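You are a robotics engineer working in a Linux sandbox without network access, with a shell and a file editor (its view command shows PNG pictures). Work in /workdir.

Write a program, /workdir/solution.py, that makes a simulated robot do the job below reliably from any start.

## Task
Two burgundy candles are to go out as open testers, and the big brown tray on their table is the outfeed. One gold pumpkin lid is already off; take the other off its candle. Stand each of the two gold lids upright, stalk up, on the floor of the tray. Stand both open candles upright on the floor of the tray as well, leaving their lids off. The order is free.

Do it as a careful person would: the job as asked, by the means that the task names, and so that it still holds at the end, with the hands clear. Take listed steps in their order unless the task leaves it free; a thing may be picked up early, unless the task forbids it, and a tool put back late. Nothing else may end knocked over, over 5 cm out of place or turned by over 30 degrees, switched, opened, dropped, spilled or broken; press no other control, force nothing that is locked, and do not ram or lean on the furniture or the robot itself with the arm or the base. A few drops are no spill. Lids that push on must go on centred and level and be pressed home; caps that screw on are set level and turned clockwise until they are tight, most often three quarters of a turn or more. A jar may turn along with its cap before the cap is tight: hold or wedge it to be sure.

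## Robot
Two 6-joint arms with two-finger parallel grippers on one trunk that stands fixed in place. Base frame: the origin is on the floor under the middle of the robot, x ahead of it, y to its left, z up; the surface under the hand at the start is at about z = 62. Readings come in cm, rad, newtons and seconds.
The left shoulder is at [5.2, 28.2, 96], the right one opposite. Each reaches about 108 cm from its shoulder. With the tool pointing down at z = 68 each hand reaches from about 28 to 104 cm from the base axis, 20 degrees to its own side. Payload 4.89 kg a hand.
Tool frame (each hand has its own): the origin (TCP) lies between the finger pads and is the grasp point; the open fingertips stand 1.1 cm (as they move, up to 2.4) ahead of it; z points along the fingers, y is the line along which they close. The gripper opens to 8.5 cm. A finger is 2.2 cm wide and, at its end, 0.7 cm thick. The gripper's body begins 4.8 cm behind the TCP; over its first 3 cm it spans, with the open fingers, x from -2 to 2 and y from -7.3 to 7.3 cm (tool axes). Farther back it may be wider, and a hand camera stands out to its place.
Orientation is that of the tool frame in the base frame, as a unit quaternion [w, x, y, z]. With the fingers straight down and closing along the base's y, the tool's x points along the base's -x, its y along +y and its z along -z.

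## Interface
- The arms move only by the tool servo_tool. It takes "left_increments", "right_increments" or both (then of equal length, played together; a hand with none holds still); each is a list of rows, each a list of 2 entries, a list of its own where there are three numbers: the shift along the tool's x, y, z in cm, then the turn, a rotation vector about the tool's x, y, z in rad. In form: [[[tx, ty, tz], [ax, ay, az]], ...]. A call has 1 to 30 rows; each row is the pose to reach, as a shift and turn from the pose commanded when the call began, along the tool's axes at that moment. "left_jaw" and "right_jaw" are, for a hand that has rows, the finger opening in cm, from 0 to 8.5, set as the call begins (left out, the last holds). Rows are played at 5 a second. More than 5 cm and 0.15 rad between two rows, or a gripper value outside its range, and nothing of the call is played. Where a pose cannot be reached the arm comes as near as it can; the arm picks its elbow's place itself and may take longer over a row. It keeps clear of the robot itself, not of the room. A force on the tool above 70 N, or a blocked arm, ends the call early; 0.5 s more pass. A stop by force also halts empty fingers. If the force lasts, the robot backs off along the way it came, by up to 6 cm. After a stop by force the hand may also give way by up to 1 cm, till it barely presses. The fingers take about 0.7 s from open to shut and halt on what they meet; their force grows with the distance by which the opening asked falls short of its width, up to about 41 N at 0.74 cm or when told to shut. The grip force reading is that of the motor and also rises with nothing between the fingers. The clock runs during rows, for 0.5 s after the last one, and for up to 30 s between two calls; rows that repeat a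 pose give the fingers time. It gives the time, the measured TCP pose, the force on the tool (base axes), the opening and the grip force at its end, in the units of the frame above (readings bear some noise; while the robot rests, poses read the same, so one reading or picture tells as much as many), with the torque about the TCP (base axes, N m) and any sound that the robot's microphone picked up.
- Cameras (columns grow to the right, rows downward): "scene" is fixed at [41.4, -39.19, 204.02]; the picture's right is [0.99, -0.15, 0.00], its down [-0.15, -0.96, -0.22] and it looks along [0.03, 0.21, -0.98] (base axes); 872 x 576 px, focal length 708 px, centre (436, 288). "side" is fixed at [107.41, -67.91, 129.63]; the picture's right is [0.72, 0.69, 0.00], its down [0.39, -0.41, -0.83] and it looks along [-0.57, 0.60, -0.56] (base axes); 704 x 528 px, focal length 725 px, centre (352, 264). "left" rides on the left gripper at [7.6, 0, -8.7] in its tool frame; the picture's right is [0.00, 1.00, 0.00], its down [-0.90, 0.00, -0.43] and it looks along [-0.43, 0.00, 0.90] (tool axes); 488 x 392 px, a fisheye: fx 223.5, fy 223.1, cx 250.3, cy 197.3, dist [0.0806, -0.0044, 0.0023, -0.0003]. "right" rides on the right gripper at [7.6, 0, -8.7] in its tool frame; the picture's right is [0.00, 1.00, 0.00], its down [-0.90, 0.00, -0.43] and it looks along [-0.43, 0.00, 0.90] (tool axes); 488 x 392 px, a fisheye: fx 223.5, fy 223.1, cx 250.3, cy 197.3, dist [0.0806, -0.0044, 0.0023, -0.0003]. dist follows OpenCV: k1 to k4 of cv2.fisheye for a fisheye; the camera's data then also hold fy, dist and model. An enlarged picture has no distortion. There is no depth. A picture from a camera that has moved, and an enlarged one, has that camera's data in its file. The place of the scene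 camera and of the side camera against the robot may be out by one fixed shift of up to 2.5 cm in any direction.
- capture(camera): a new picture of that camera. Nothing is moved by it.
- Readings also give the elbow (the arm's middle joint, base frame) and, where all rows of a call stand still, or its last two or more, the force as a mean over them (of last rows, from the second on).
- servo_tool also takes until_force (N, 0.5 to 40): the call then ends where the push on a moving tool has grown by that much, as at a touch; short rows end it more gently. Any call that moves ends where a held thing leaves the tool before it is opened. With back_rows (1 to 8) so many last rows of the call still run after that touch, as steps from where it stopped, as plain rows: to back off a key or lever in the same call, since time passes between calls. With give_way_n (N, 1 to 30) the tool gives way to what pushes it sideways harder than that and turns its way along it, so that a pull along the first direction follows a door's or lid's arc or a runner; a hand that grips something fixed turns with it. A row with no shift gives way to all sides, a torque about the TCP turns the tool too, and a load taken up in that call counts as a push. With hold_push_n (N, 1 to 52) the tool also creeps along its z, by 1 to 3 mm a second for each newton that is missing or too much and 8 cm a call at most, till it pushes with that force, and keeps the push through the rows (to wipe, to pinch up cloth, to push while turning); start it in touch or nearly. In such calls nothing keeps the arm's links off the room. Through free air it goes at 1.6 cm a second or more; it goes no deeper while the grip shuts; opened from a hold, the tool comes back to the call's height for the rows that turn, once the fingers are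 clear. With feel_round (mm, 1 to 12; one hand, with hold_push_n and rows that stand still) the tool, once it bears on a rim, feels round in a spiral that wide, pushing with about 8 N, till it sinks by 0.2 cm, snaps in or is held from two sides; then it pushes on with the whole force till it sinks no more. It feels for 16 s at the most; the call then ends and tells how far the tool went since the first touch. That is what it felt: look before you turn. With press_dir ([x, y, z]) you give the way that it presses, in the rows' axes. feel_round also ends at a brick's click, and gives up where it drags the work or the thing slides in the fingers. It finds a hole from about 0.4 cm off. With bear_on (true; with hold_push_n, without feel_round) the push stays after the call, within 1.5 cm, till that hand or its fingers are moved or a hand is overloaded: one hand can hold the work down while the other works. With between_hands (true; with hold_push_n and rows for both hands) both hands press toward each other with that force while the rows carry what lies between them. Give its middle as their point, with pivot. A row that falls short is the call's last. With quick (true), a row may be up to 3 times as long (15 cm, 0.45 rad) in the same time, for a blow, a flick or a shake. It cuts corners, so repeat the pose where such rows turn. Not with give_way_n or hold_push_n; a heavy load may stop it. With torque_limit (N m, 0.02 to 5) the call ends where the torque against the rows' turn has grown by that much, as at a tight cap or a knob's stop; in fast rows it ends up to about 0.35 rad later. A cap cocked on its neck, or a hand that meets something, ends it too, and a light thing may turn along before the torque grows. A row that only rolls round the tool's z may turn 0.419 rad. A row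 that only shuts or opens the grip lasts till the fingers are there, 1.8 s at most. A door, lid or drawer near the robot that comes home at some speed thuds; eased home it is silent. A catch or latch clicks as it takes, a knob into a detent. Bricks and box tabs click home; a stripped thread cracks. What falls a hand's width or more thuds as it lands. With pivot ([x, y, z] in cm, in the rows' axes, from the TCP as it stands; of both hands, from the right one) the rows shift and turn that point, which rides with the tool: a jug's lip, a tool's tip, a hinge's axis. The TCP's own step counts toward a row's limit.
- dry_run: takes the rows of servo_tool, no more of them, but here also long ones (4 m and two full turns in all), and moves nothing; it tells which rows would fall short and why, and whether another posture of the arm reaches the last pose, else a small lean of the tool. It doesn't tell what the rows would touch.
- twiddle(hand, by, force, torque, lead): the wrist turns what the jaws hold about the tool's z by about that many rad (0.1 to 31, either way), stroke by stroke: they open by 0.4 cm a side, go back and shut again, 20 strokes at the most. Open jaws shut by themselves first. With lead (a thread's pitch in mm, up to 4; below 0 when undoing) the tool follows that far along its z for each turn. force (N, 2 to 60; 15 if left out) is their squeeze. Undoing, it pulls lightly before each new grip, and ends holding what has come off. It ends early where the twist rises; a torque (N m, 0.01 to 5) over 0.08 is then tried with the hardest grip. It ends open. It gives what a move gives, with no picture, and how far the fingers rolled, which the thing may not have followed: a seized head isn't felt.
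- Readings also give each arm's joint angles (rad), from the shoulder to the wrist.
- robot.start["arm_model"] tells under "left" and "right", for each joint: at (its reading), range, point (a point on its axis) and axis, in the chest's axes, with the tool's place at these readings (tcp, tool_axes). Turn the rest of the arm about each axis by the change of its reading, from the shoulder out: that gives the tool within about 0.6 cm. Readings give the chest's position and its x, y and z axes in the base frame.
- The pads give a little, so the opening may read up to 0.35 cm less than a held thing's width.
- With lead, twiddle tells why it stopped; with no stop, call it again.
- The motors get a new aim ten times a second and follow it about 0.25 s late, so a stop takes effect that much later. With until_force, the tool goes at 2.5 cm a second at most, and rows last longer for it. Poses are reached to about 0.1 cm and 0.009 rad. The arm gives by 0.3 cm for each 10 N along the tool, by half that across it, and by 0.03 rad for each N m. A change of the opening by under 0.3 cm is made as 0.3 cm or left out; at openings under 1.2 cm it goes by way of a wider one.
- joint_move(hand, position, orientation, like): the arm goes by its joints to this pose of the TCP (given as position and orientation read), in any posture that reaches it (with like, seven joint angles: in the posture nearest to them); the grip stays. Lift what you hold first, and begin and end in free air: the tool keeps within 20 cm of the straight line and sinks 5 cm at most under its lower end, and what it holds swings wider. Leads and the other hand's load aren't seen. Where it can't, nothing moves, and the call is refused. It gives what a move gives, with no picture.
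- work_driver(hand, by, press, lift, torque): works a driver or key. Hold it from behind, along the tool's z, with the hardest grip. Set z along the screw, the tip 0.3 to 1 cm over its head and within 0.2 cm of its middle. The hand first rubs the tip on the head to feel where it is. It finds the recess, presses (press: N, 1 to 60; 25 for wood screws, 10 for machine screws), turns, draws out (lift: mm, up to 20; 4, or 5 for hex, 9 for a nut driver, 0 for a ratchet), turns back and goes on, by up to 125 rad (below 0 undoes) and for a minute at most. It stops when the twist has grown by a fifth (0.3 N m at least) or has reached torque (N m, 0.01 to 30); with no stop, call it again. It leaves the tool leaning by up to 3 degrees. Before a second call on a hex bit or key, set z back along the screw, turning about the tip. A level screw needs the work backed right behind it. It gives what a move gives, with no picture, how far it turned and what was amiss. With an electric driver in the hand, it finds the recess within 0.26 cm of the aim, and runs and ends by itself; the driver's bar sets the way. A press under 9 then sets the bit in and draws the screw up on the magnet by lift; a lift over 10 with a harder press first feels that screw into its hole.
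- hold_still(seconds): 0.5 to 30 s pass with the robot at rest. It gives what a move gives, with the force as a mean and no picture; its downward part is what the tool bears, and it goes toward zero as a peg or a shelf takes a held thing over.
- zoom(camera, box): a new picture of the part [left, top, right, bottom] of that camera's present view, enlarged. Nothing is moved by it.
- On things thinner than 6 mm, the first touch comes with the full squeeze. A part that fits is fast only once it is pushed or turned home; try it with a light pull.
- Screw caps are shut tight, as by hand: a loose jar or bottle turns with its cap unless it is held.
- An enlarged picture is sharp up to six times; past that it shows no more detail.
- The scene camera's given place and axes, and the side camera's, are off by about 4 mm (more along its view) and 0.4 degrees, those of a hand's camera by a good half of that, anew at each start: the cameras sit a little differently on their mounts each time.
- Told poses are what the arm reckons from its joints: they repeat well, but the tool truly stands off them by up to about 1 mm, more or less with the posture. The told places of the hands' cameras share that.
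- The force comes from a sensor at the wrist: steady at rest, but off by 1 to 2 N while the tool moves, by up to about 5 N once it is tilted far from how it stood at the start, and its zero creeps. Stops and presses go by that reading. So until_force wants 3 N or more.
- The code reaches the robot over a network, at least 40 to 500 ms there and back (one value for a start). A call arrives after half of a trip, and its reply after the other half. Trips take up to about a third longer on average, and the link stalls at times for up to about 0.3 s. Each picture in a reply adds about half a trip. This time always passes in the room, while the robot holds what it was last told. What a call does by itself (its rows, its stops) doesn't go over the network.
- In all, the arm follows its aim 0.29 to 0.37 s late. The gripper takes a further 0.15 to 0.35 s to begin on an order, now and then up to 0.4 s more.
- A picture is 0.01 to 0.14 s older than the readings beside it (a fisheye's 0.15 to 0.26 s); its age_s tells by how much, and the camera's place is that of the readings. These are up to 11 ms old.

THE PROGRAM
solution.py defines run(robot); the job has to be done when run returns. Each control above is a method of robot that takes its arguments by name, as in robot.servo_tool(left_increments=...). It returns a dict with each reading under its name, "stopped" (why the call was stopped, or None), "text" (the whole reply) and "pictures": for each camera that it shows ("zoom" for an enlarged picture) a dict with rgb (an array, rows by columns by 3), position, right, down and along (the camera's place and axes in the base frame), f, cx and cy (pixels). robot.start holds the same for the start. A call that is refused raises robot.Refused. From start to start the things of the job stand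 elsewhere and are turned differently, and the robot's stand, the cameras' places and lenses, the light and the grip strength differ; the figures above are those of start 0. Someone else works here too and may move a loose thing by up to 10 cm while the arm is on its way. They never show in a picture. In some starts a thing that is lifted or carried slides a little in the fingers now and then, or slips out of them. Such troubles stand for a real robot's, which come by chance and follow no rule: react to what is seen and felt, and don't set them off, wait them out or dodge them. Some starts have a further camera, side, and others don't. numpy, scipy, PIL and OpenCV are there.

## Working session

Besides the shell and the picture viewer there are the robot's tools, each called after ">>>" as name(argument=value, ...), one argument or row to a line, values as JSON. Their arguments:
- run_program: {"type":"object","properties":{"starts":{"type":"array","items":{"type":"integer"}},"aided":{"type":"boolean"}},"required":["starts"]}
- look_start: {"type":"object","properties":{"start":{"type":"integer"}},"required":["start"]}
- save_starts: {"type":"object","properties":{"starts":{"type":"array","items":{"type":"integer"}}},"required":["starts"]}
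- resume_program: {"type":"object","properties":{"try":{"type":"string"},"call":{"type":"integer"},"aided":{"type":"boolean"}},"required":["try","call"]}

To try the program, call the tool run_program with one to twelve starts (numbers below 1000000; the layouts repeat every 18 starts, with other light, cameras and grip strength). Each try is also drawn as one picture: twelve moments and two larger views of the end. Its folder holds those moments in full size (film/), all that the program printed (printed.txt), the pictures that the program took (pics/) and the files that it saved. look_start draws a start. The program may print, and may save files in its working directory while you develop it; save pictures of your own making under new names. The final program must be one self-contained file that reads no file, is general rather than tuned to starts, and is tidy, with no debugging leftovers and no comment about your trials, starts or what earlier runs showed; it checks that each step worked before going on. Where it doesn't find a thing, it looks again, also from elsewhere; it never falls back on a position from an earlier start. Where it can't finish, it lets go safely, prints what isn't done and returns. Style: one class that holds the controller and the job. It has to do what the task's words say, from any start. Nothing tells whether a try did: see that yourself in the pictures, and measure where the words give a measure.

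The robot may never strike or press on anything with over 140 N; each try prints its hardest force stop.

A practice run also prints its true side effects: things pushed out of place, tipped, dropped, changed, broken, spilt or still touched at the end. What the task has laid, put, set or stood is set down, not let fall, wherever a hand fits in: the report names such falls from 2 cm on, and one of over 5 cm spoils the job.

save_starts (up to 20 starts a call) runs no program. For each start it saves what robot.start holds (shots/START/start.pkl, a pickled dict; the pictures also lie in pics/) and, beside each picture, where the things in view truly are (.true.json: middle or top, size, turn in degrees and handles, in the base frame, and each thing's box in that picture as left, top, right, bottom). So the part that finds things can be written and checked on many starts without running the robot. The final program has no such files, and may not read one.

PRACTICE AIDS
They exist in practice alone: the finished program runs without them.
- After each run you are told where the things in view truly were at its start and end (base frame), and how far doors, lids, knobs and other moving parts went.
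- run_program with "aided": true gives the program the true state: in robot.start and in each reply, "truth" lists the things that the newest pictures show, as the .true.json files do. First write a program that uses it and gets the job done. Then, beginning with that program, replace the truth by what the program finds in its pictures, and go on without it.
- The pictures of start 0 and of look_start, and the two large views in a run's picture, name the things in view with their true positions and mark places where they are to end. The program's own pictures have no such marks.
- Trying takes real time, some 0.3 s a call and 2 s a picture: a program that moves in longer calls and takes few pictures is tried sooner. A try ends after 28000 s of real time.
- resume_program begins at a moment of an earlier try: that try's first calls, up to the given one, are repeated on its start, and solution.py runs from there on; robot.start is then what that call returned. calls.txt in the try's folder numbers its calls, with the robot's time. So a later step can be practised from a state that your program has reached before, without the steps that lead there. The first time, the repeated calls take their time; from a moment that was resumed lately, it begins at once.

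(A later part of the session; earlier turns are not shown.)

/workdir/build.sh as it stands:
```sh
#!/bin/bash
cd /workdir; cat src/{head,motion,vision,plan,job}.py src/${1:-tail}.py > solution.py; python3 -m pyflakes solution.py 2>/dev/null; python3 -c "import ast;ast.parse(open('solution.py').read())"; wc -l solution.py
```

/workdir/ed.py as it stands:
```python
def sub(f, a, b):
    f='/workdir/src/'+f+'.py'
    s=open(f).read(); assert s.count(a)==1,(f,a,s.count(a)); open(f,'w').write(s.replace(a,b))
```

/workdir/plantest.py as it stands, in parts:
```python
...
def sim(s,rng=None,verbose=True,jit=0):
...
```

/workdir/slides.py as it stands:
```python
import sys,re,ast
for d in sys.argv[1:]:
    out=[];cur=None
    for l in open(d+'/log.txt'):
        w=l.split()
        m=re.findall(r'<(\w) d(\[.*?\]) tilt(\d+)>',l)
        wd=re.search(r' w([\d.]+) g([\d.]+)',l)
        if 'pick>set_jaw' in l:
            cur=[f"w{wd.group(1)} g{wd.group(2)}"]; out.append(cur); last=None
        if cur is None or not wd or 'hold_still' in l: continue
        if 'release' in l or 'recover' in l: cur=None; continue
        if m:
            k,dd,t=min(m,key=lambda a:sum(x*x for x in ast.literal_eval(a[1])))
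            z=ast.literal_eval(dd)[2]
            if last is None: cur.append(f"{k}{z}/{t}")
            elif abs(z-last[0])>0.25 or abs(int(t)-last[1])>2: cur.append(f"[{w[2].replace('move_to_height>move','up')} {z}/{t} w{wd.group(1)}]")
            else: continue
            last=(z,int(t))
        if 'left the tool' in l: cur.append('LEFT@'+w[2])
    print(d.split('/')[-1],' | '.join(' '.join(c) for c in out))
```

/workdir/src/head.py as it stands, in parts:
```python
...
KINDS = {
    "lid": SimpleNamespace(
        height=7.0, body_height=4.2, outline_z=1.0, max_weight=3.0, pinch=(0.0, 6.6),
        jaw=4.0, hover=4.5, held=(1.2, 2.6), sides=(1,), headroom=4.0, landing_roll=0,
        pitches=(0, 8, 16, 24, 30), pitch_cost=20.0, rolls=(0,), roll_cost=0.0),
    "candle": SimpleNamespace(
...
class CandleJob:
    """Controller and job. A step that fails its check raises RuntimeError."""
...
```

```bash
cd /workdir && grep -n "next_transfer\|survey tray\|STOP\|HEARD\|fit_fallen 1" runs/012_start37/log.txt | cut -c1-200 | head -12; sed -n '50,64p' runs/012_start37/log.txt | cut -c1-200; for s in 49 50; do grep -n "next_transfer fallen" -A24 runs/012_start$s/log.txt | grep -v capture | cut -c1-190 | tail -22; done
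```

```text
6:# survey tray [71.95, -38.93, 1.37] lid[50.0, 19.0]@62.0 lid[89.0, -1.0]@69.8 candle[37.5, -4.0]@62.0 candle[89.0, -1.0]@62.0 spots 334
17:12 servo_tool pick>move_to_height>move t=24.2 r[88.93, -0.87, 77.66] F[0.8, 0.0, -0.9] w1.6 g38.0 <b d[0.1, -0.0, -11.8] tilt0> <g d[-0.0, -0.0, -3.2] tilt0> HEARD pop
48:# survey tray [71.95, -38.97, 1.37] lid[50.5, 19.0]@62.0 fallen lid[89.4, -16.9]@62.0 candle[37.5, -4.0]@62.0 candle[89.0, -1.0]@62.0 spots 346
49:# next_transfer fallen lid[89.4, -16.9] right side1 yaw52 pitch0 roll30 -> [65.0, 2.0] yaw10 qNone cost3
52:# fit_fallen 1 pics [89.68, -16.6, 2.7] fit 0.73
53:# next_transfer fallen lid[89.7, -16.6] left side-1 yaw-115 pitch0 roll-30 -> [62.0, -1.0] yaw0 qNone cost3
57:# fit_fallen 1 pics [88.96, -16.72, 2.32] fit 0.59
59:# next_transfer fallen lid[89.0, -16.7] left side1 yaw43 pitch0 roll30 -> [62.0, 2.0] yaw-30 qNone cost3
86:# survey tray [71.9, -38.92, 1.37] lid[50.5, 19.0]@62.0 fallen lid[89.4, -16.7]@62.0 candle[37.5, -4.0]@62.0 candle[89.0, -1.0]@62.0 spots 345
87:# next_transfer fallen lid[89.4, -16.7] right side1 yaw52 pitch0 roll30 -> [65.0, 2.0] yaw10 qNone cost5
90:# fit_fallen 1 pics [89.8, -16.6, 2.73] fit 0.71
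91:# next_transfer lid[50.5, 19.0] right side1 yaw0 pitch0 roll0 -> [65.6, -29.5] yaw0 q(1, 1) cost0
28 servo_tool approach>move t=62.2 r[86.43, -14.55, 83.92] F[-0.5, 0.3, 1.3] w6.48 g0.0
29 capture approach>sight>look
# fit_fallen 1 pics [89.68, -16.6, 2.7] fit 0.73
# next_transfer fallen lid[89.7, -16.6] left side-1 yaw-115 pitch0 roll-30 -> [62.0, -1.0] yaw0 qNone cost3
30 servo_tool take_station>move t=68.4 r[56.11, -37.81, 130.22] F[-0.5, 0.7, -0.5] w8.48 g0.1
31 servo_tool approach>move t=75.1 l[86.51, -15.07, 84.11] F[-0.3, -0.3, 2.7] w6.52 g0.1
32 capture approach>sight>look
# fit_fallen 1 pics [88.96, -16.72, 2.32] fit 0.59
33 servo_tool approach>move_to_height>move t=77.0 l[86.51, -15.06, 84.02] F[-0.6, -0.4, 2.5] w6.52 g0.1
# next_transfer fallen lid[89.0, -16.7] left side1 yaw43 pitch0 roll30 -> [62.0, 2.0] yaw-30 qNone cost3
34 servo_tool approach>move t=80.0 l[86.44, -14.83, 84.05] F[-0.2, -0.3, 2.0] w6.52 g0.0
35 servo_tool survey>take_station>move t=87.0 l[56.04, 37.88, 130.21] F[0.6, 0.3, 1.0] w8.52 g0.1
36 capture survey>look
37 capture survey>look
# fit_tray [71.98, -38.88, 1.37] fit 0.76
49:# next_transfer fallen lid[73.4, -7.5] right side-1 yaw-6 pitch0 roll-30 -> [35.0, 5.0] yaw0 qNone cost5
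50-28 servo_tool approach>move t=57.0 r[73.01, -11.13, 83.93] F[0.6, 0.0, 0.0] w6.53 g0.1
52-# fit_fallen 1 pics [73.4, -7.6, 4.79] fit 0.73
53-30 servo_tool approach>move t=58.8 r[73.04, -11.17, 75.4] F[1.2, -0.4, 0.4] w6.53 g0.1 <g d[1.0, 1.3, -10.8] tilt130>
55-# fit_fallen 1 pics [73.4, -7.72, 4.81] fit 0.64
56-32 servo_tool pick>move t=60.4 r[73.05, -11.35, 75.4] F[0.8, -0.3, 0.0] w6.53 g0.0 <g d[1.0, 1.4, -10.8] tilt130>
57-33 hold_still pick>weight t=61.6
58-34 servo_tool pick>feel_down t=65.9 r[73.05, -11.36, 68.39] F[0.8, -0.7, 0.3] w6.53 g0.1 <g d[1.0, 1.5, -3.8] tilt130>
59-35 servo_tool pick>set_jaw t=68.1 r[73.09, -11.31, 68.66] F[1.41, 0.64, 4.4] w4.08 g33.9 <g d[0.9, 0.9, -4.1] tilt130>
60-36 servo_tool pick>move_to_height>move t=69.7 r[72.99, -11.34, 69.56] F[1.2, -0.3, -1.1] w3.92 g29.3 <g d[0.9, 0.7, -4.2] tilt129>
61-37 hold_still pick>weight t=70.9 r[72.99, -11.34, 69.56] F[1.17, -0.31, -1.23] w3.92 g29.2 <g d[0.9, 0.7, -4.2] tilt129>
62-38 servo_tool carry>move_to_height>move t=73.2 r[73.0, -11.36, 85.03] F[0.9, -0.3, -1.6] w3.92 g29.1 <g d[0.9, 0.8, -4.1] tilt129>
63-39 servo_tool carry>move t=78.0 r[34.94, 6.48, 85.01] F[0.2, -0.6, 0.1] w3.92 g28.5 <g d[0.9, -4.2, -0.8] tilt37>
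64-40 servo_tool set_down>feel_down t=84.0 r[34.99, 6.56, 72.05] F[-0.1, -0.5, 1.3] w3.92 g29.0 <g d[0.8, -4.2, -0.8] tilt37>
65-41 servo_tool set_down>feel_down t=88.6 r[34.97, 6.59, 68.71] F[-0.6, -0.2, 1.7] w3.92 g29.2 <g d[0.8, -4.2, -0.7] tilt37> STOP stopped in row 20 (right hand): the force on the tool chang
66-42 hold_still set_down>release>weight t=89.8 r[34.97, 6.59, 68.71] F[-0.65, -0.34, 1.39] w3.92 g28.2 <g d[0.8, -4.2, -0.7] tilt37>
67-43 servo_tool set_down>release>set_jaw t=92.2 r[34.97, 6.59, 68.7] F[-0.39, -0.06, 1.13] w8.52 g0.0 <g d[0.7, -2.4, -1.5] tilt22>
68-44 servo_tool set_down>release>move t=94.7 r[35.03, 15.41, 68.73] F[-0.6, -0.7, 1.3] w8.47 g0.0 <g d[1.0, -9.7, -3.2] tilt0>
69-45 servo_tool set_down>release>move_to_height>move t=97.1 r[35.11, 15.43, 83.99] F[-0.5, -0.6, -0.1] w8.47 g0.0
70-# next_transfer lid[54.5, 15.5] right side1 yaw0 pitch0 roll0 -> [76.6, -34.5] yaw0 q(1, 1) cost0
71-46 servo_tool approach>move t=100.9 r[54.53, 15.55, 83.94] F[0.0, -0.1, 0.4] w4.04 g0.1
73-# locate lid@62.0 [54.8, 15.4] fit 0.65
66:# next_transfer fallen lid[86.7, -11.8] right side1 yaw67 pitch0 roll30 -> [50.0, -13.0] yaw0 qNone cost5
67-39 servo_tool approach>move t=77.5 r[83.38, -10.39, 84.03] F[0.5, 0.4, -1.2] w6.52 g0.0
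69-# fit_fallen 1 pics [87.08, -12.04, 2.63] fit 0.79
70-41 servo_tool approach>move t=79.4 r[83.69, -10.6, 75.38] F[0.2, 0.3, -0.9] w6.52 g0.0 <g d[1.3, -0.2, -10.7] tilt133>
72-# fit_fallen 1 pics [87.32, -11.56, 2.66] fit 0.66
73-43 servo_tool approach>move t=80.8 r[83.98, -10.13, 75.37] F[-0.1, 0.0, -1.3] w6.52 g0.0 <g d[1.0, -0.7, -10.7] tilt133>
75-# fit_fallen 1 pics [87.24, -11.68, 2.66] fit 0.68
76-45 servo_tool pick>move t=82.3 r[83.88, -10.24, 75.36] F[-0.4, 0.1, -1.0] w6.52 g0.0 <g d[1.1, -0.6, -10.7] tilt133>
77-46 hold_still pick>weight t=83.4
78-47 servo_tool pick>feel_down t=87.8 r[83.91, -10.3, 68.39] F[0.6, 0.8, -0.9] w6.52 g0.0 <g d[1.1, -0.5, -3.7] tilt133>
79-48 servo_tool pick>set_jaw t=89.9 r[83.98, -10.26, 68.61] F[0.45, 1.37, 1.52] w4.12 g19.4 <g d[0.8, -0.5, -3.8] tilt133>
80-49 servo_tool pick>move_to_height>move t=91.4 r[83.91, -10.25, 69.57] F[0.5, 0.0, -1.7] w4.0 g17.8 <g d[0.7, -0.6, -3.9] tilt130>
81-50 hold_still pick>weight t=92.6 r[83.91, -10.25, 69.56] F[0.39, -0.02, -1.73] w4.0 g17.7 <g d[0.7, -0.6, -3.9] tilt130>
82-51 servo_tool carry>move_to_height>move t=94.9 r[83.91, -10.26, 85.04] F[-0.3, 0.5, -1.9] w4.0 g17.3 <g d[0.7, -0.5, -3.9] tilt130>
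83-52 servo_tool carry>move t=100.4 r[50.01, -14.62, 84.88] F[1.7, 0.3, -0.4] w4.0 g17.1 <g d[-0.1, 3.9, -0.7] tilt38>
84-53 servo_tool set_down>feel_down t=106.3 r[50.01, -14.6, 72.05] F[1.4, 0.0, -0.1] w4.0 g17.0 <g d[-0.1, 4.0, -0.6] tilt38>
85-54 servo_tool set_down>feel_down t=110.9 r[50.02, -14.56, 68.63] F[1.4, 0.0, -0.3] w3.96 g16.8 <g d[-0.2, 4.0, -0.6] tilt37> STOP stopped in row 20 (right hand): the force on the tool cha
86-55 hold_still set_down>release>weight t=112.1 r[50.02, -14.56, 68.65] F[1.53, -0.2, -0.37] w3.96 g16.9 <g d[-0.1, 4.0, -0.7] tilt37>
87-56 servo_tool set_down>release>set_jaw t=114.4 r[49.97, -14.57, 68.64] F[1.52, -0.34, -0.03] w8.48 g0.3 <g d[-0.2, 2.1, -1.4] tilt22>
88-57 servo_tool set_down>release>move t=116.9 r[50.07, -23.38, 68.65] F[1.4, 0.6, 0.2] w8.48 g0.0 <g d[-0.2, 9.4, -3.2] tilt0>
89-58 servo_tool set_down>release>move_to_height>move t=119.2 r[50.03, -23.37, 84.05] F[1.6, 0.3, 0.1] w8.48 g0.2
90-# next_transfer lid[60.0, 21.0] right side1 yaw0 pitch0 roll0 -> [74.2, -24.5] yaw0 q(1, 1) cost0
```

```bash
cd /workdir && python3 - <<'EOF'
from ed import sub
sub('job','np.cos(thing.heading - planned_heading) < 0.98','np.cos(thing.heading - planned_heading) < 0.94')
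sub('motion','.magnitude().max() / 0.125','.magnitude().max() / 0.11')
EOF
./build.sh && cp solution.py old/solution_v1.py && rm -rf old/src_v1 && cp -r src old/src_v1 && sed -n '1,105p' solution.py | head -0; awk 'length>115' solution.py
```

```text
845 solution.py
```

>>> run_program(
  starts=[108,109,110,111,112,113,114,115,116],
)

```text
start 108: the program ran to its end; ended at 270 s after 113 calls; force stops 0; side effects: none; picture: runs/013_start108/film.png
truly, at the start (base frame, cm): gold pumpkin lid middle [51.8, 30.0, 65.5], turned 180.0 degrees; upper left wreath tray top [62.7, -33.1, 62.4], turned -170.0 degrees; burgundy candle middle [66.2, 3.0, 65.9], turned -130.0 degrees; gold pumpkin lid middle [66.2, 3.0, 73.4], turned -130.0 degrees; burgundy candle middle [42.6, 12.8, 65.9], turned 76.0 degrees; kraft wreath tray middle [62.6, -33.1, 67.2], turned -170.0 degrees
truly, at the end (base frame, cm): gold pumpkin lid middle [53.0, -27.3, 65.9], turned -180.0 degrees; upper left wreath tray top [62.7, -33.1, 62.4], turned -170.0 degrees; burgundy candle middle [71.1, -40.2, 66.3], turned 176.0 degrees; gold pumpkin lid middle [68.6, -24.5, 65.9], turned -135.0 degrees; burgundy candle middle [55.4, -42.9, 66.3], turned 72.0 degrees
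Setback: a move was stopped (stopped in row 8 (right hand): the held thing left the tool; the commanded pose is now the measured one).
Done: both lids and both open candles stand in the tray.

start 109: the program ran to its end; ended at 207 s after 90 calls; force stops 0; side effects: none; picture: runs/013_start109/film.png
truly, at the start (base frame, cm): gold pumpkin lid middle [50.0, 19.2, 65.5], turned -180.0 degrees; upper left wreath tray top [71.8, -38.8, 62.4], turned 168.0 degrees; burgundy candle middle [89.0, -1.0, 65.9], turned 151.0 degrees; gold pumpkin lid middle [89.0, -1.0, 73.4], turned 151.0 degrees; burgundy candle middle [37.4, -4.1, 65.9], turned 25.0 degrees; kraft wreath tray middle [71.7, -38.8, 67.2], turned 169.0 degrees
truly, at the end (base frame, cm): gold pumpkin lid middle [77.9, -48.0, 65.9], turned 180.0 degrees; upper left wreath tray top [71.8, -38.8, 62.4], turned 168.0 degrees; burgundy candle middle [65.3, -29.2, 66.3], turned -167.0 degrees; gold pumpkin lid middle [81.1, -32.3, 65.9], turned 131.0 degrees; burgundy candle middle [62.3, -44.8, 66.3], turned 24.0 degrees
Done: both lids and both open candles stand in the tray.

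start 110: the program ran to its end; ended at 197 s after 95 calls; force stops 0; side effects: none; picture: runs/013_start110/film.png
truly, at the start (base frame, cm): gold pumpkin lid middle [55.0, 21.0, 65.5], turned 180.0 degrees; upper left wreath tray top [44.4, -37.6, 62.4], turned 173.0 degrees; burgundy candle middle [91.8, 13.7, 65.9], turned 85.0 degrees; gold pumpkin lid middle [91.8, 13.7, 73.4], turned 85.0 degrees; burgundy candle middle [56.8, -4.7, 65.9], turned 65.0 degrees; kraft wreath tray middle [44.3, -37.6, 67.2], turned 173.0 degrees
truly, at the end (base frame, cm): gold pumpkin lid middle [52.6, -30.8, 65.9], turned -180.0 degrees; upper left wreath tray top [44.4, -37.6, 62.4], turned 173.0 degrees; burgundy candle middle [34.9, -44.8, 66.3], turned 42.0 degrees; gold pumpkin lid middle [37.1, -28.9, 65.9], turned 85.0 degrees; burgundy candle middle [51.5, -46.7, 66.3], turned 69.0 degrees
Done: both lids and both open candles stand in the tray.

start 111: the program ran to its end; ended at 202 s after 92 calls; force stops 0; side effects: none; picture: runs/013_start111/film.png
truly, at the start (base frame, cm): gold pumpkin lid middle [55.0, 44.8, 65.5], turned 180.0 degrees; upper left wreath tray top [48.8, -24.0, 62.4], turned 103.0 degrees; burgundy candle middle [65.4, 20.6, 65.9], turned -118.0 degrees; gold pumpkin lid middle [65.4, 20.6, 73.4], turned -118.0 degrees; burgundy candle middle [44.1, 31.4, 65.9], turned 175.0 degrees; kraft wreath tray middle [48.8, -23.9, 67.2], turned 104.0 degrees
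truly, at the end (base frame, cm): gold pumpkin lid middle [54.0, -14.2, 65.9], turned -180.0 degrees; upper left wreath tray top [48.8, -24.0, 62.4], turned 103.0 degrees; burgundy candle middle [42.7, -33.3, 66.3], turned -108.0 degrees; gold pumpkin lid middle [58.0, -29.6, 65.9], turned -129.0 degrees; burgundy candle middle [38.3, -17.9, 66.3], turned -180.0 degrees
Done: both lids and both open candles stand in the tray.

start 112: the program ran to its end; ended at 437 s after 196 calls; force stops 0; side effects: none; picture: runs/013_start112/film.png
truly, at the start (base frame, cm): gold pumpkin lid middle [55.0, 31.0, 65.5], turned 180.0 degrees; upper left wreath tray top [68.2, -49.0, 62.4], turned 160.0 degrees; burgundy candle middle [93.2, 18.7, 65.9], turned 35.0 degrees; gold pumpkin lid middle [93.2, 18.7, 73.4], turned 35.0 degrees; burgundy candle middle [69.2, 0.0, 65.9], turned 5.0 degrees; kraft wreath tray middle [68.1, -48.9, 67.2], turned 161.0 degrees
truly, at the end (base frame, cm): gold pumpkin lid middle [78.4, -43.9, 65.9], turned -180.0 degrees; upper left wreath tray top [68.1, -49.0, 62.4], turned 160.0 degrees; burgundy candle middle [72.8, -58.9, 66.3], turned -27.0 degrees; gold pumpkin lid middle [57.6, -53.9, 65.9], turned -46.0 degrees; burgundy candle middle [62.5, -39.7, 66.3], turned 20.0 degrees
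Setback: a move was stopped (stopped in row 18 (right hand): the held thing left the tool; the commanded pose is now the measured one).
Setback: a move was stopped (stopped in row 7 (right hand): the held thing left the tool; the commanded pose is now the measured one).
Setback: a move was stopped (stopped in row 7 (right hand): the held thing left the tool; the commanded pose is now the measured one).
Done: both lids and both open candles stand in the tray.

start 113: the program ran to its end; ended at 214 s after 96 calls; force stops 0; side effects: none; picture: runs/013_start113/film.png
truly, at the start (base frame, cm): gold pumpkin lid middle [50.0, 39.8, 65.5], turned -180.0 degrees; upper left wreath tray top [52.4, -20.0, 62.4], turned 43.0 degrees; burgundy candle middle [74.9, 43.5, 65.9], turned 175.0 degrees; gold pumpkin lid middle [74.9, 43.5, 73.4], turned 175.0 degrees; burgundy candle middle [31.7, 26.5, 65.9], turned 144.0 degrees; kraft wreath tray middle [52.5, -19.9, 67.2], turned 44.0 degrees
truly, at the end (base frame, cm): gold pumpkin lid middle [63.5, -20.0, 65.9], turned -179.0 degrees; upper left wreath tray top [52.4, -20.0, 62.4], turned 43.0 degrees; burgundy candle middle [40.6, -19.7, 66.3], turned 180.0 degrees; gold pumpkin lid middle [52.4, -8.4, 65.9], turned 176.0 degrees; burgundy candle middle [52.1, -30.9, 66.3], turned 144.0 degrees
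Done: both lids and both open candles stand in the tray.

start 114: the program ran to its end; ended at 189 s after 96 calls; force stops 0; side effects: none; picture: runs/013_start114/film.png
truly, at the start (base frame, cm): gold pumpkin lid middle [63.3, -7.4, 65.5], turned 135.0 degrees; upper left wreath tray top [40.4, -73.0, 62.4], turned -134.0 degrees; burgundy candle middle [52.9, -38.7, 65.9], turned -83.0 degrees; gold pumpkin lid middle [52.9, -38.7, 73.4], turned -83.0 degrees; burgundy candle middle [40.6, -0.7, 65.9], turned 125.0 degrees; kraft wreath tray middle [40.3, -73.1, 67.2], turned -134.0 degrees
truly, at the end (base frame, cm): gold pumpkin lid middle [39.9, -85.0, 65.9], turned 135.0 degrees; upper left wreath tray top [40.4, -73.0, 62.4], turned -134.0 degrees; burgundy candle middle [28.9, -74.2, 66.3], turned -137.0 degrees; gold pumpkin lid middle [51.2, -73.4, 65.9], turned -82.0 degrees; burgundy candle middle [39.3, -62.4, 66.3], turned 98.0 degrees
Done: both lids and both open candles stand in the tray.

start 115: the program ran to its end; ended at 215 s after 94 calls; force stops 0; side effects: none; picture: runs/013_start115/film.png
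truly, at the start (base frame, cm): gold pumpkin lid middle [60.0, 40.2, 65.5], turned 180.0 degrees; upper left wreath tray top [76.1, -11.0, 62.4], turned 102.0 degrees; burgundy candle middle [95.7, 22.2, 65.9], turned 171.0 degrees; gold pumpkin lid middle [95.7, 22.2, 73.4], turned 171.0 degrees; burgundy candle middle [38.7, 18.7, 65.9], turned -144.0 degrees; kraft wreath tray middle [76.1, -10.9, 67.2], turned 102.0 degrees
truly, at the end (base frame, cm): gold pumpkin lid middle [66.3, -4.8, 65.9], turned 180.0 degrees; upper left wreath tray top [76.1, -11.0, 62.4], turned 102.0 degrees; burgundy candle middle [69.5, -20.3, 66.3], turned 108.0 degrees; gold pumpkin lid middle [81.8, -1.4, 65.9], turned 171.0 degrees; burgundy candle middle [85.3, -17.0, 66.3], turned -145.0 degrees
Done: both lids and both open candles stand in the tray.

start 116: the program ran to its end; ended at 188 s after 93 calls; force stops 0; side effects: none; picture: runs/013_start116/film.png
truly, at the start (base frame, cm): gold pumpkin lid middle [40.6, 30.0, 65.5], turned 180.0 degrees; upper left wreath tray top [57.5, -28.0, 62.4], turned -52.0 degrees; burgundy candle middle [57.0, 24.4, 65.9], turned 154.0 degrees; gold pumpkin lid middle [57.0, 24.4, 73.4], turned 154.0 degrees; burgundy candle middle [56.6, 10.5, 65.9], turned -179.0 degrees; kraft wreath tray middle [57.6, -28.1, 67.2], turned -51.0 degrees
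truly, at the end (base frame, cm): gold pumpkin lid middle [55.9, -39.8, 65.9], turned 180.0 degrees; upper left wreath tray top [57.5, -28.0, 62.4], turned -52.0 degrees; burgundy candle middle [68.1, -29.7, 66.3], turned 149.0 degrees; gold pumpkin lid middle [58.2, -17.4, 65.9], turned 154.0 degrees; burgundy candle middle [46.0, -27.4, 66.3], turned 180.0 degrees
Done: both lids and both open candles stand in the tray.
```

View /workdir/runs/013_start112/film.png

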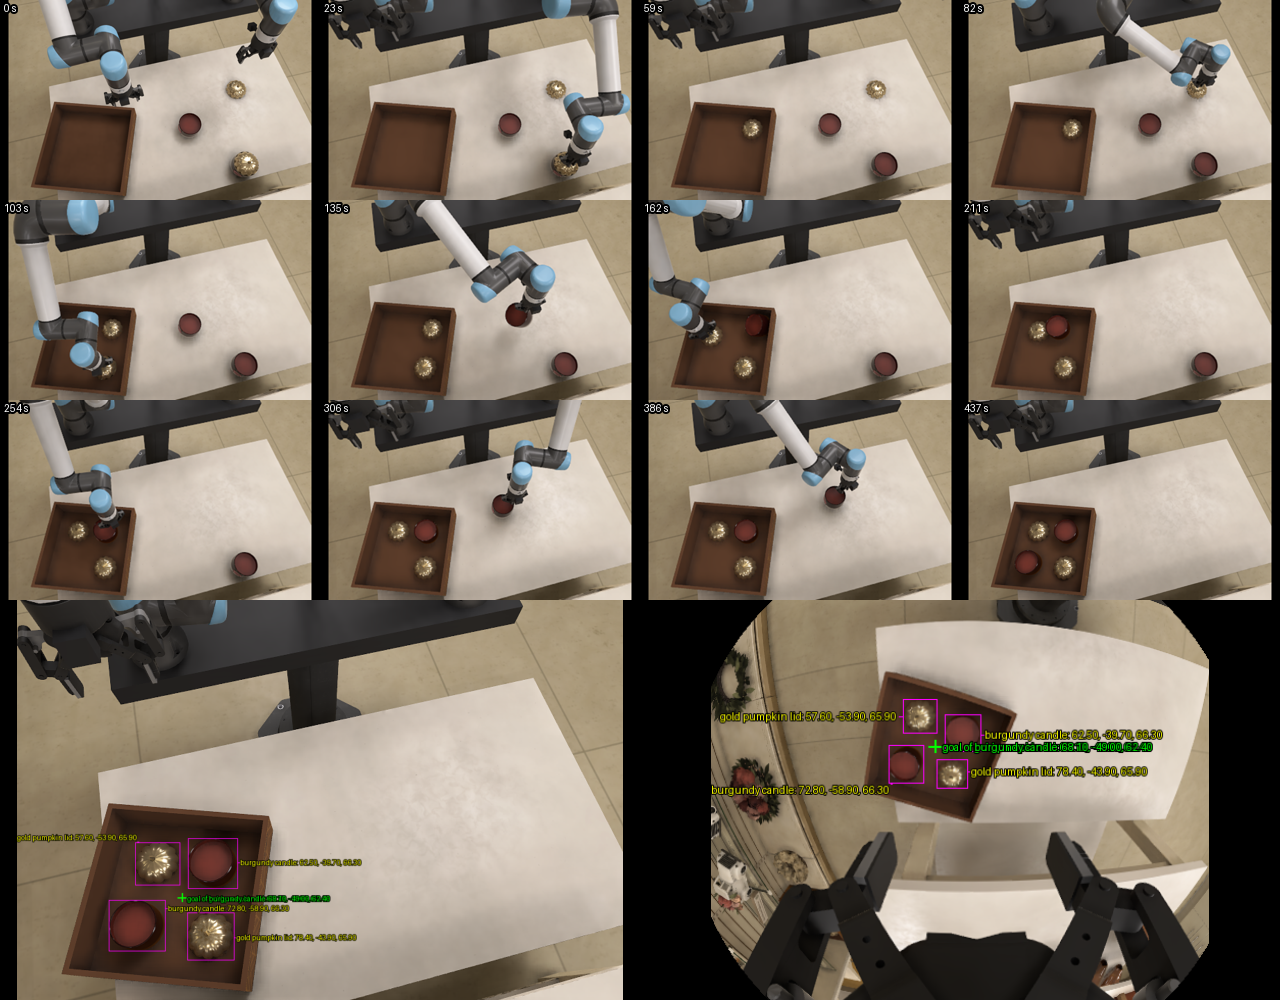

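>>> run_program(
  starts=[117,118,119,120,121,122,123,124,125],
)

```text
start 117: the program ran to its end; ended at 189 s after 94 calls; force stops 0; side effects: none; picture: runs/014_start117/film.png
truly, at the start (base frame, cm): gold pumpkin lid middle [55.0, 30.7, 65.5], turned 180.0 degrees; upper left wreath tray top [68.0, -38.3, 62.4], turned 158.0 degrees; burgundy candle middle [71.6, 22.3, 65.9], turned -104.0 degrees; gold pumpkin lid middle [71.6, 22.3, 73.4], turned -104.0 degrees; burgundy candle middle [59.7, 0.9, 65.9], turned -29.0 degrees; kraft wreath tray middle [67.9, -38.2, 67.2], turned 159.0 degrees
truly, at the end (base frame, cm): gold pumpkin lid middle [72.1, -49.1, 65.9], turned 150.0 degrees; upper left wreath tray top [68.0, -38.3, 62.4], turned 158.0 degrees; burgundy candle middle [77.6, -34.1, 66.3], turned -100.0 degrees; gold pumpkin lid middle [60.9, -27.7, 65.9], turned -105.0 degrees; burgundy candle middle [56.6, -43.3, 66.3], turned -37.0 degrees
Done: both lids and both open candles stand in the tray.

start 118: the program ran to its end; ended at 220 s after 95 calls; force stops 0; side effects: none; picture: runs/014_start118/film.png
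truly, at the start (base frame, cm): gold pumpkin lid middle [46.4, 25.0, 65.5], turned 180.0 degrees; upper left wreath tray top [51.3, -41.3, 62.4], turned -14.0 degrees; burgundy candle middle [74.3, 28.0, 65.9], turned 8.0 degrees; gold pumpkin lid middle [74.3, 28.0, 73.4], turned 8.0 degrees; burgundy candle middle [63.8, 1.5, 65.9], turned -178.0 degrees; kraft wreath tray middle [51.4, -41.3, 67.2], turned -13.0 degrees
truly, at the end (base frame, cm): gold pumpkin lid middle [60.7, -35.4, 65.9], turned -180.0 degrees; upper left wreath tray top [51.3, -41.3, 62.4], turned -14.0 degrees; burgundy candle middle [41.1, -45.9, 66.3], turned 0.0 degrees; gold pumpkin lid middle [45.5, -31.5, 65.9], turned 8.0 degrees; burgundy candle middle [56.9, -50.8, 66.3], turned 180.0 degrees
Done: both lids and both open candles stand in the tray.

start 119: the program ran to its end; ended at 195 s after 98 calls; force stops 0; side effects: none; picture: runs/014_start119/film.png
truly, at the start (base frame, cm): gold pumpkin lid middle [55.0, 7.7, 65.5], turned -180.0 degrees; upper left wreath tray top [84.1, -47.9, 62.4], turned 177.0 degrees; burgundy candle middle [95.1, -8.4, 65.9], turned 7.0 degrees; gold pumpkin lid middle [95.1, -8.4, 73.4], turned 7.0 degrees; burgundy candle middle [42.7, -9.0, 65.9], turned 59.0 degrees; kraft wreath tray middle [84.0, -47.9, 67.2], turned 178.0 degrees
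truly, at the end (base frame, cm): gold pumpkin lid middle [75.6, -55.6, 65.9], turned -179.0 degrees; upper left wreath tray top [84.1, -47.9, 62.4], turned 177.0 degrees; burgundy candle middle [76.5, -39.8, 66.3], turned 17.0 degrees; gold pumpkin lid middle [92.3, -40.3, 65.9], turned -3.0 degrees; burgundy candle middle [92.4, -56.1, 66.3], turned 81.0 degrees
Done: both lids and both open candles stand in the tray.

start 120: the program ran to its end; ended at 202 s after 91 calls; force stops 0; side effects: none; picture: runs/014_start120/film.png
truly, at the start (base frame, cm): gold pumpkin lid middle [68.4, 30.0, 65.5], turned 180.0 degrees; upper left wreath tray top [79.2, -27.1, 62.4], turned 131.0 degrees; burgundy candle middle [87.0, 8.5, 65.9], turned 82.0 degrees; gold pumpkin lid middle [87.0, 8.5, 73.4], turned 82.0 degrees; burgundy candle middle [45.4, 20.4, 65.9], turned -6.0 degrees; kraft wreath tray middle [79.1, -27.0, 67.2], turned 132.0 degrees
truly, at the end (base frame, cm): gold pumpkin lid middle [66.5, -25.1, 65.9], turned -180.0 degrees; upper left wreath tray top [79.2, -27.1, 62.4], turned 131.0 degrees; burgundy candle middle [90.6, -28.2, 66.3], turned 117.0 degrees; gold pumpkin lid middle [79.7, -15.9, 65.9], turned 72.0 degrees; burgundy candle middle [78.8, -38.4, 66.3], turned 0.0 degrees
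Done: both lids and both open candles stand in the tray.

start 121: the program ran to its end; ended at 197 s after 90 calls; force stops 0; side effects: none; picture: runs/014_start121/film.png
truly, at the start (base frame, cm): gold pumpkin lid middle [55.0, 15.5, 65.5], turned -180.0 degrees; upper left wreath tray top [69.1, -42.5, 62.4], turned 179.0 degrees; burgundy candle middle [74.2, 6.5, 65.9], turned -61.0 degrees; gold pumpkin lid middle [74.2, 6.5, 73.4], turned -61.0 degrees; burgundy candle middle [45.8, -14.2, 65.9], turned -156.0 degrees; kraft wreath tray middle [69.0, -42.5, 67.2], turned -180.0 degrees
truly, at the end (base frame, cm): gold pumpkin lid middle [76.8, -34.9, 65.9], turned 180.0 degrees; upper left wreath tray top [69.1, -42.5, 62.4], turned 179.0 degrees; burgundy candle middle [76.8, -50.6, 66.3], turned -72.0 degrees; gold pumpkin lid middle [60.7, -34.9, 65.9], turned -60.0 degrees; burgundy candle middle [61.0, -50.9, 66.3], turned -157.0 degrees
Done: both lids and both open candles stand in the tray.

start 122: the program ran to its end; ended at 176 s after 92 calls; force stops 0; side effects: none; picture: runs/014_start122/film.png
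truly, at the start (base frame, cm): gold pumpkin lid middle [60.0, 21.1, 65.5], turned 180.0 degrees; upper left wreath tray top [78.1, -35.2, 62.4], turned 153.0 degrees; burgundy candle middle [85.3, 3.3, 65.9], turned -11.0 degrees; gold pumpkin lid middle [85.3, 3.3, 73.4], turned -11.0 degrees; burgundy candle middle [41.4, 5.1, 65.9], turned 62.0 degrees; kraft wreath tray middle [78.0, -35.1, 67.2], turned 154.0 degrees
truly, at the end (base frame, cm): gold pumpkin lid middle [81.2, -45.8, 65.9], turned 180.0 degrees; upper left wreath tray top [78.1, -35.2, 62.4], turned 153.0 degrees; burgundy candle middle [73.7, -24.4, 66.3], turned 33.0 degrees; gold pumpkin lid middle [88.1, -31.4, 65.9], turned -31.0 degrees; burgundy candle middle [67.5, -38.7, 66.3], turned 68.0 degrees
Done: both lids and both open candles stand in the tray.

start 123: the program ran to its end; ended at 256 s after 122 calls; force stops 0; side effects: none; picture: runs/014_start123/film.png
truly, at the start (base frame, cm): gold pumpkin lid middle [55.0, 40.1, 65.5], turned 180.0 degrees; upper left wreath tray top [68.3, -42.1, 62.4], turned -86.0 degrees; burgundy candle middle [70.5, 40.7, 65.9], turned 178.0 degrees; gold pumpkin lid middle [70.5, 40.7, 73.4], turned 178.0 degrees; burgundy candle middle [37.6, 14.5, 65.9], turned 24.0 degrees; kraft wreath tray middle [68.3, -42.2, 67.2], turned -86.0 degrees
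truly, at the end (base frame, cm): gold pumpkin lid middle [75.3, -33.9, 65.9], turned 130.0 degrees; upper left wreath tray top [68.3, -42.1, 62.4], turned -86.0 degrees; burgundy candle middle [60.7, -50.9, 66.3], turned -180.0 degrees; gold pumpkin lid middle [59.3, -35.0, 65.9], turned 128.0 degrees; burgundy candle middle [76.8, -50.0, 66.3], turned 25.0 degrees
Done: both lids and both open candles stand in the tray.

start 124: the program ran to its end; ended at 407 s after 164 calls; force stops 0; side effects: none; picture: runs/014_start124/film.png
truly, at the start (base frame, cm): gold pumpkin lid middle [43.9, 35.0, 65.5], turned 180.0 degrees; upper left wreath tray top [69.0, -26.6, 62.4], turned 154.0 degrees; burgundy candle middle [67.5, 22.8, 65.9], turned -138.0 degrees; gold pumpkin lid middle [67.5, 22.8, 73.4], turned -138.0 degrees; burgundy candle middle [35.9, 19.1, 65.9], turned 39.0 degrees; kraft wreath tray middle [68.9, -26.5, 67.2], turned 155.0 degrees
truly, at the end (base frame, cm): gold pumpkin lid middle [57.4, -30.9, 65.9], turned 161.0 degrees; upper left wreath tray top [69.0, -26.6, 62.4], turned 154.0 degrees; burgundy candle middle [78.6, -23.4, 66.3], turned -164.0 degrees; gold pumpkin lid middle [65.0, -15.9, 65.9], turned -139.0 degrees; burgundy candle middle [72.1, -37.7, 66.3], turned 37.0 degrees
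Setback: a move was stopped (stopped in row 23 (right hand): the held thing left the tool; the commanded pose is now the measured one).
Setback: a move was stopped (stopped in row 4 (right hand): the held thing left the tool; the commanded pose is now the measured one).
Done: both lids and both open candles stand in the tray.

start 125: the program ran to its end; ended at 248 s after 122 calls; force stops 0; side effects: none; picture: runs/014_start125/film.png
truly, at the start (base frame, cm): gold pumpkin lid middle [60.0, 36.8, 65.5], turned 180.0 degrees; upper left wreath tray top [79.3, -37.1, 62.4], turned -109.0 degrees; burgundy candle middle [94.7, 23.3, 65.9], turned -169.0 degrees; gold pumpkin lid middle [94.7, 23.3, 73.4], turned -169.0 degrees; burgundy candle middle [52.6, 0.4, 65.9], turned 146.0 degrees; kraft wreath tray middle [79.3, -37.2, 67.2], turned -109.0 degrees
truly, at the end (base frame, cm): gold pumpkin lid middle [89.2, -32.3, 65.9], turned 130.0 degrees; upper left wreath tray top [79.3, -37.1, 62.4], turned -109.0 degrees; burgundy candle middle [84.4, -47.2, 66.3], turned 144.0 degrees; gold pumpkin lid middle [74.2, -27.1, 65.9], turned 132.0 degrees; burgundy candle middle [68.9, -42.3, 66.3], turned 144.0 degrees
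Done: both lids and both open candles stand in the tray.
```

```bash
cd /workdir && ./build.sh devtail
```

```text
894 solution.py
```

>>> run_program(
  starts=[112,124],
  aided=true,
)

```text
start 112: the program ran to its end; ended at 287 s after 124 calls; force stops 0; side effects: none; picture: runs/015_start112/film.png
truly, at the start (base frame, cm): gold pumpkin lid middle [55.0, 31.0, 65.5], turned 180.0 degrees; upper left wreath tray top [68.2, -49.0, 62.4], turned 160.0 degrees; burgundy candle middle [93.2, 18.7, 65.9], turned 35.0 degrees; gold pumpkin lid middle [93.2, 18.7, 73.4], turned 35.0 degrees; burgundy candle middle [69.2, 0.0, 65.9], turned 5.0 degrees; kraft wreath tray middle [68.1, -48.9, 67.2], turned 161.0 degrees
truly, at the end (base frame, cm): gold pumpkin lid middle [78.5, -44.0, 65.9], turned -180.0 degrees; upper left wreath tray top [68.2, -49.0, 62.4], turned 160.0 degrees; burgundy candle middle [73.3, -59.0, 66.3], turned -4.0 degrees; gold pumpkin lid middle [60.5, -37.3, 65.9], turned -15.0 degrees; burgundy candle middle [57.8, -53.8, 66.3], turned 0.0 degrees
Done: both lids and both open candles stand in the tray.

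start 124: the program ran to its end; ended at 221 s after 92 calls; force stops 0; side effects: none; picture: runs/015_start124/film.png
truly, at the start (base frame, cm): gold pumpkin lid middle [43.9, 35.0, 65.5], turned 180.0 degrees; upper left wreath tray top [69.0, -26.6, 62.4], turned 154.0 degrees; burgundy candle middle [67.5, 22.8, 65.9], turned -138.0 degrees; gold pumpkin lid middle [67.5, 22.8, 73.4], turned -138.0 degrees; burgundy candle middle [35.9, 19.1, 65.9], turned 39.0 degrees; kraft wreath tray middle [68.9, -26.5, 67.2], turned 155.0 degrees
truly, at the end (base frame, cm): gold pumpkin lid middle [57.6, -31.0, 65.9], turned -180.0 degrees; upper left wreath tray top [69.0, -26.6, 62.4], turned 154.0 degrees; burgundy candle middle [79.5, -23.6, 66.3], turned -164.0 degrees; gold pumpkin lid middle [64.6, -16.5, 65.9], turned -138.0 degrees; burgundy candle middle [72.0, -37.6, 66.3], turned 36.0 degrees
Done: both lids and both open candles stand in the tray.
```

```bash
cd /workdir && cp old/solution_v1.py solution.py && python3 slides.py runs/015_* | sed 's/\[approach[^]]*\]//g; s/\[pick>feel[^]]*\]//g' | tr '|' '\n'
```

```text
015_start112 w1.6 g40.6 g-3.2/0 [carry>up -3.4/3 w1.56] [set_down>feel_down -3.4/0 w1.56] 
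 w1.6 g41.1 g-3.1/0 [set_down>feel_down -3.6/0 w1.6] 
 w0.28 g36.3 b-4.4/1 [carry>move -5.0/1 w0.28] 
 w0.6 g40.6 b-4.5/1 
 w0.52 g39.4 b-4.5/1
015_start124 w1.61 g23.8 g-2.9/1 [carry>move -3.4/1 w1.61] 
 w1.61 g24.0 g-3.2/0 
 w0.29 g20.0 b-4.6/1 
 w0.33 g19.7 b-4.5/1
```

```bash
cd /workdir && cat > overtest.py <<'EOF'
import plantest as P, numpy as np
from plantest import *
tot=dict(legs=0,over=0,len=0.,cost=0.)
orig=CandleJob.next_transfer
def nt(self):
    th,p=orig(self)
    if th is not None:
        tot['legs']+=1
        if th.kind=='candle':
            way=np.linspace(th.xy,p.xy,60); tot['len']+=np.linalg.norm(p.xy-th.xy)
            tot['over']+=any(np.linalg.norm(way-o.xy,axis=1).min()<9 for o in self.things if o is not th)
        tot['cost']+=p.grip.cost
    return th,p
CandleJob.next_transfer=nt
import sys
for cc in map(float,sys.argv[1:]):
    KINDS['candle'].carry_cost=cc
    for k in tot: tot[k]=0
    ok=sum(sim(s,verbose=False) for s in range(18)); print(cc,ok,tot)
EOF
python3 - <<'EOF'
from ed import sub
sub('head','pitches=(0, 8, 16, 24, 30), pitch_cost=20.0, rolls=(0,), roll_cost=0.0)','pitches=(0, 8, 16, 24, 30), pitch_cost=20.0, rolls=(0,), roll_cost=0.0, carry_cost=0.0)')
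sub('head','rolls=(0, 6), roll_cost=60.0)','rolls=(0, 6), roll_cost=60.0, carry_cost=0.15)')
sub('plan','''        costs = 0.5 * np.abs(uv - 8.0).sum(axis=1)
''','''        costs = (0.5 * np.abs(uv - 8.0).sum(axis=1)
                 + KINDS[thing.kind].carry_cost * np.linalg.norm(spots - thing.xy, axis=1))
''')
EOF
python3 overtest.py 0 0.1 0.2 0.3 0.5
```

```text
0.0 18 {'legs': 75, 'over': 23, 'len': np.float64(2046.2156249778984), 'cost': np.float64(83.41973608669235)}
0.1 18 {'legs': 75, 'over': 9, 'len': np.float64(1785.2324921633476), 'cost': np.float64(88.05803127966033)}
0.2 18 {'legs': 75, 'over': 9, 'len': np.float64(1779.0968512745262), 'cost': np.float64(92.3284091469969)}
0.3 18 {'legs': 75, 'over': 9, 'len': np.float64(1750.8073161520679), 'cost': np.float64(99.08864131198735)}
0.5 18 {'legs': 75, 'over': 8, 'len': np.float64(1720.1248672272795), 'cost': np.float64(108.75615328363634)}
```

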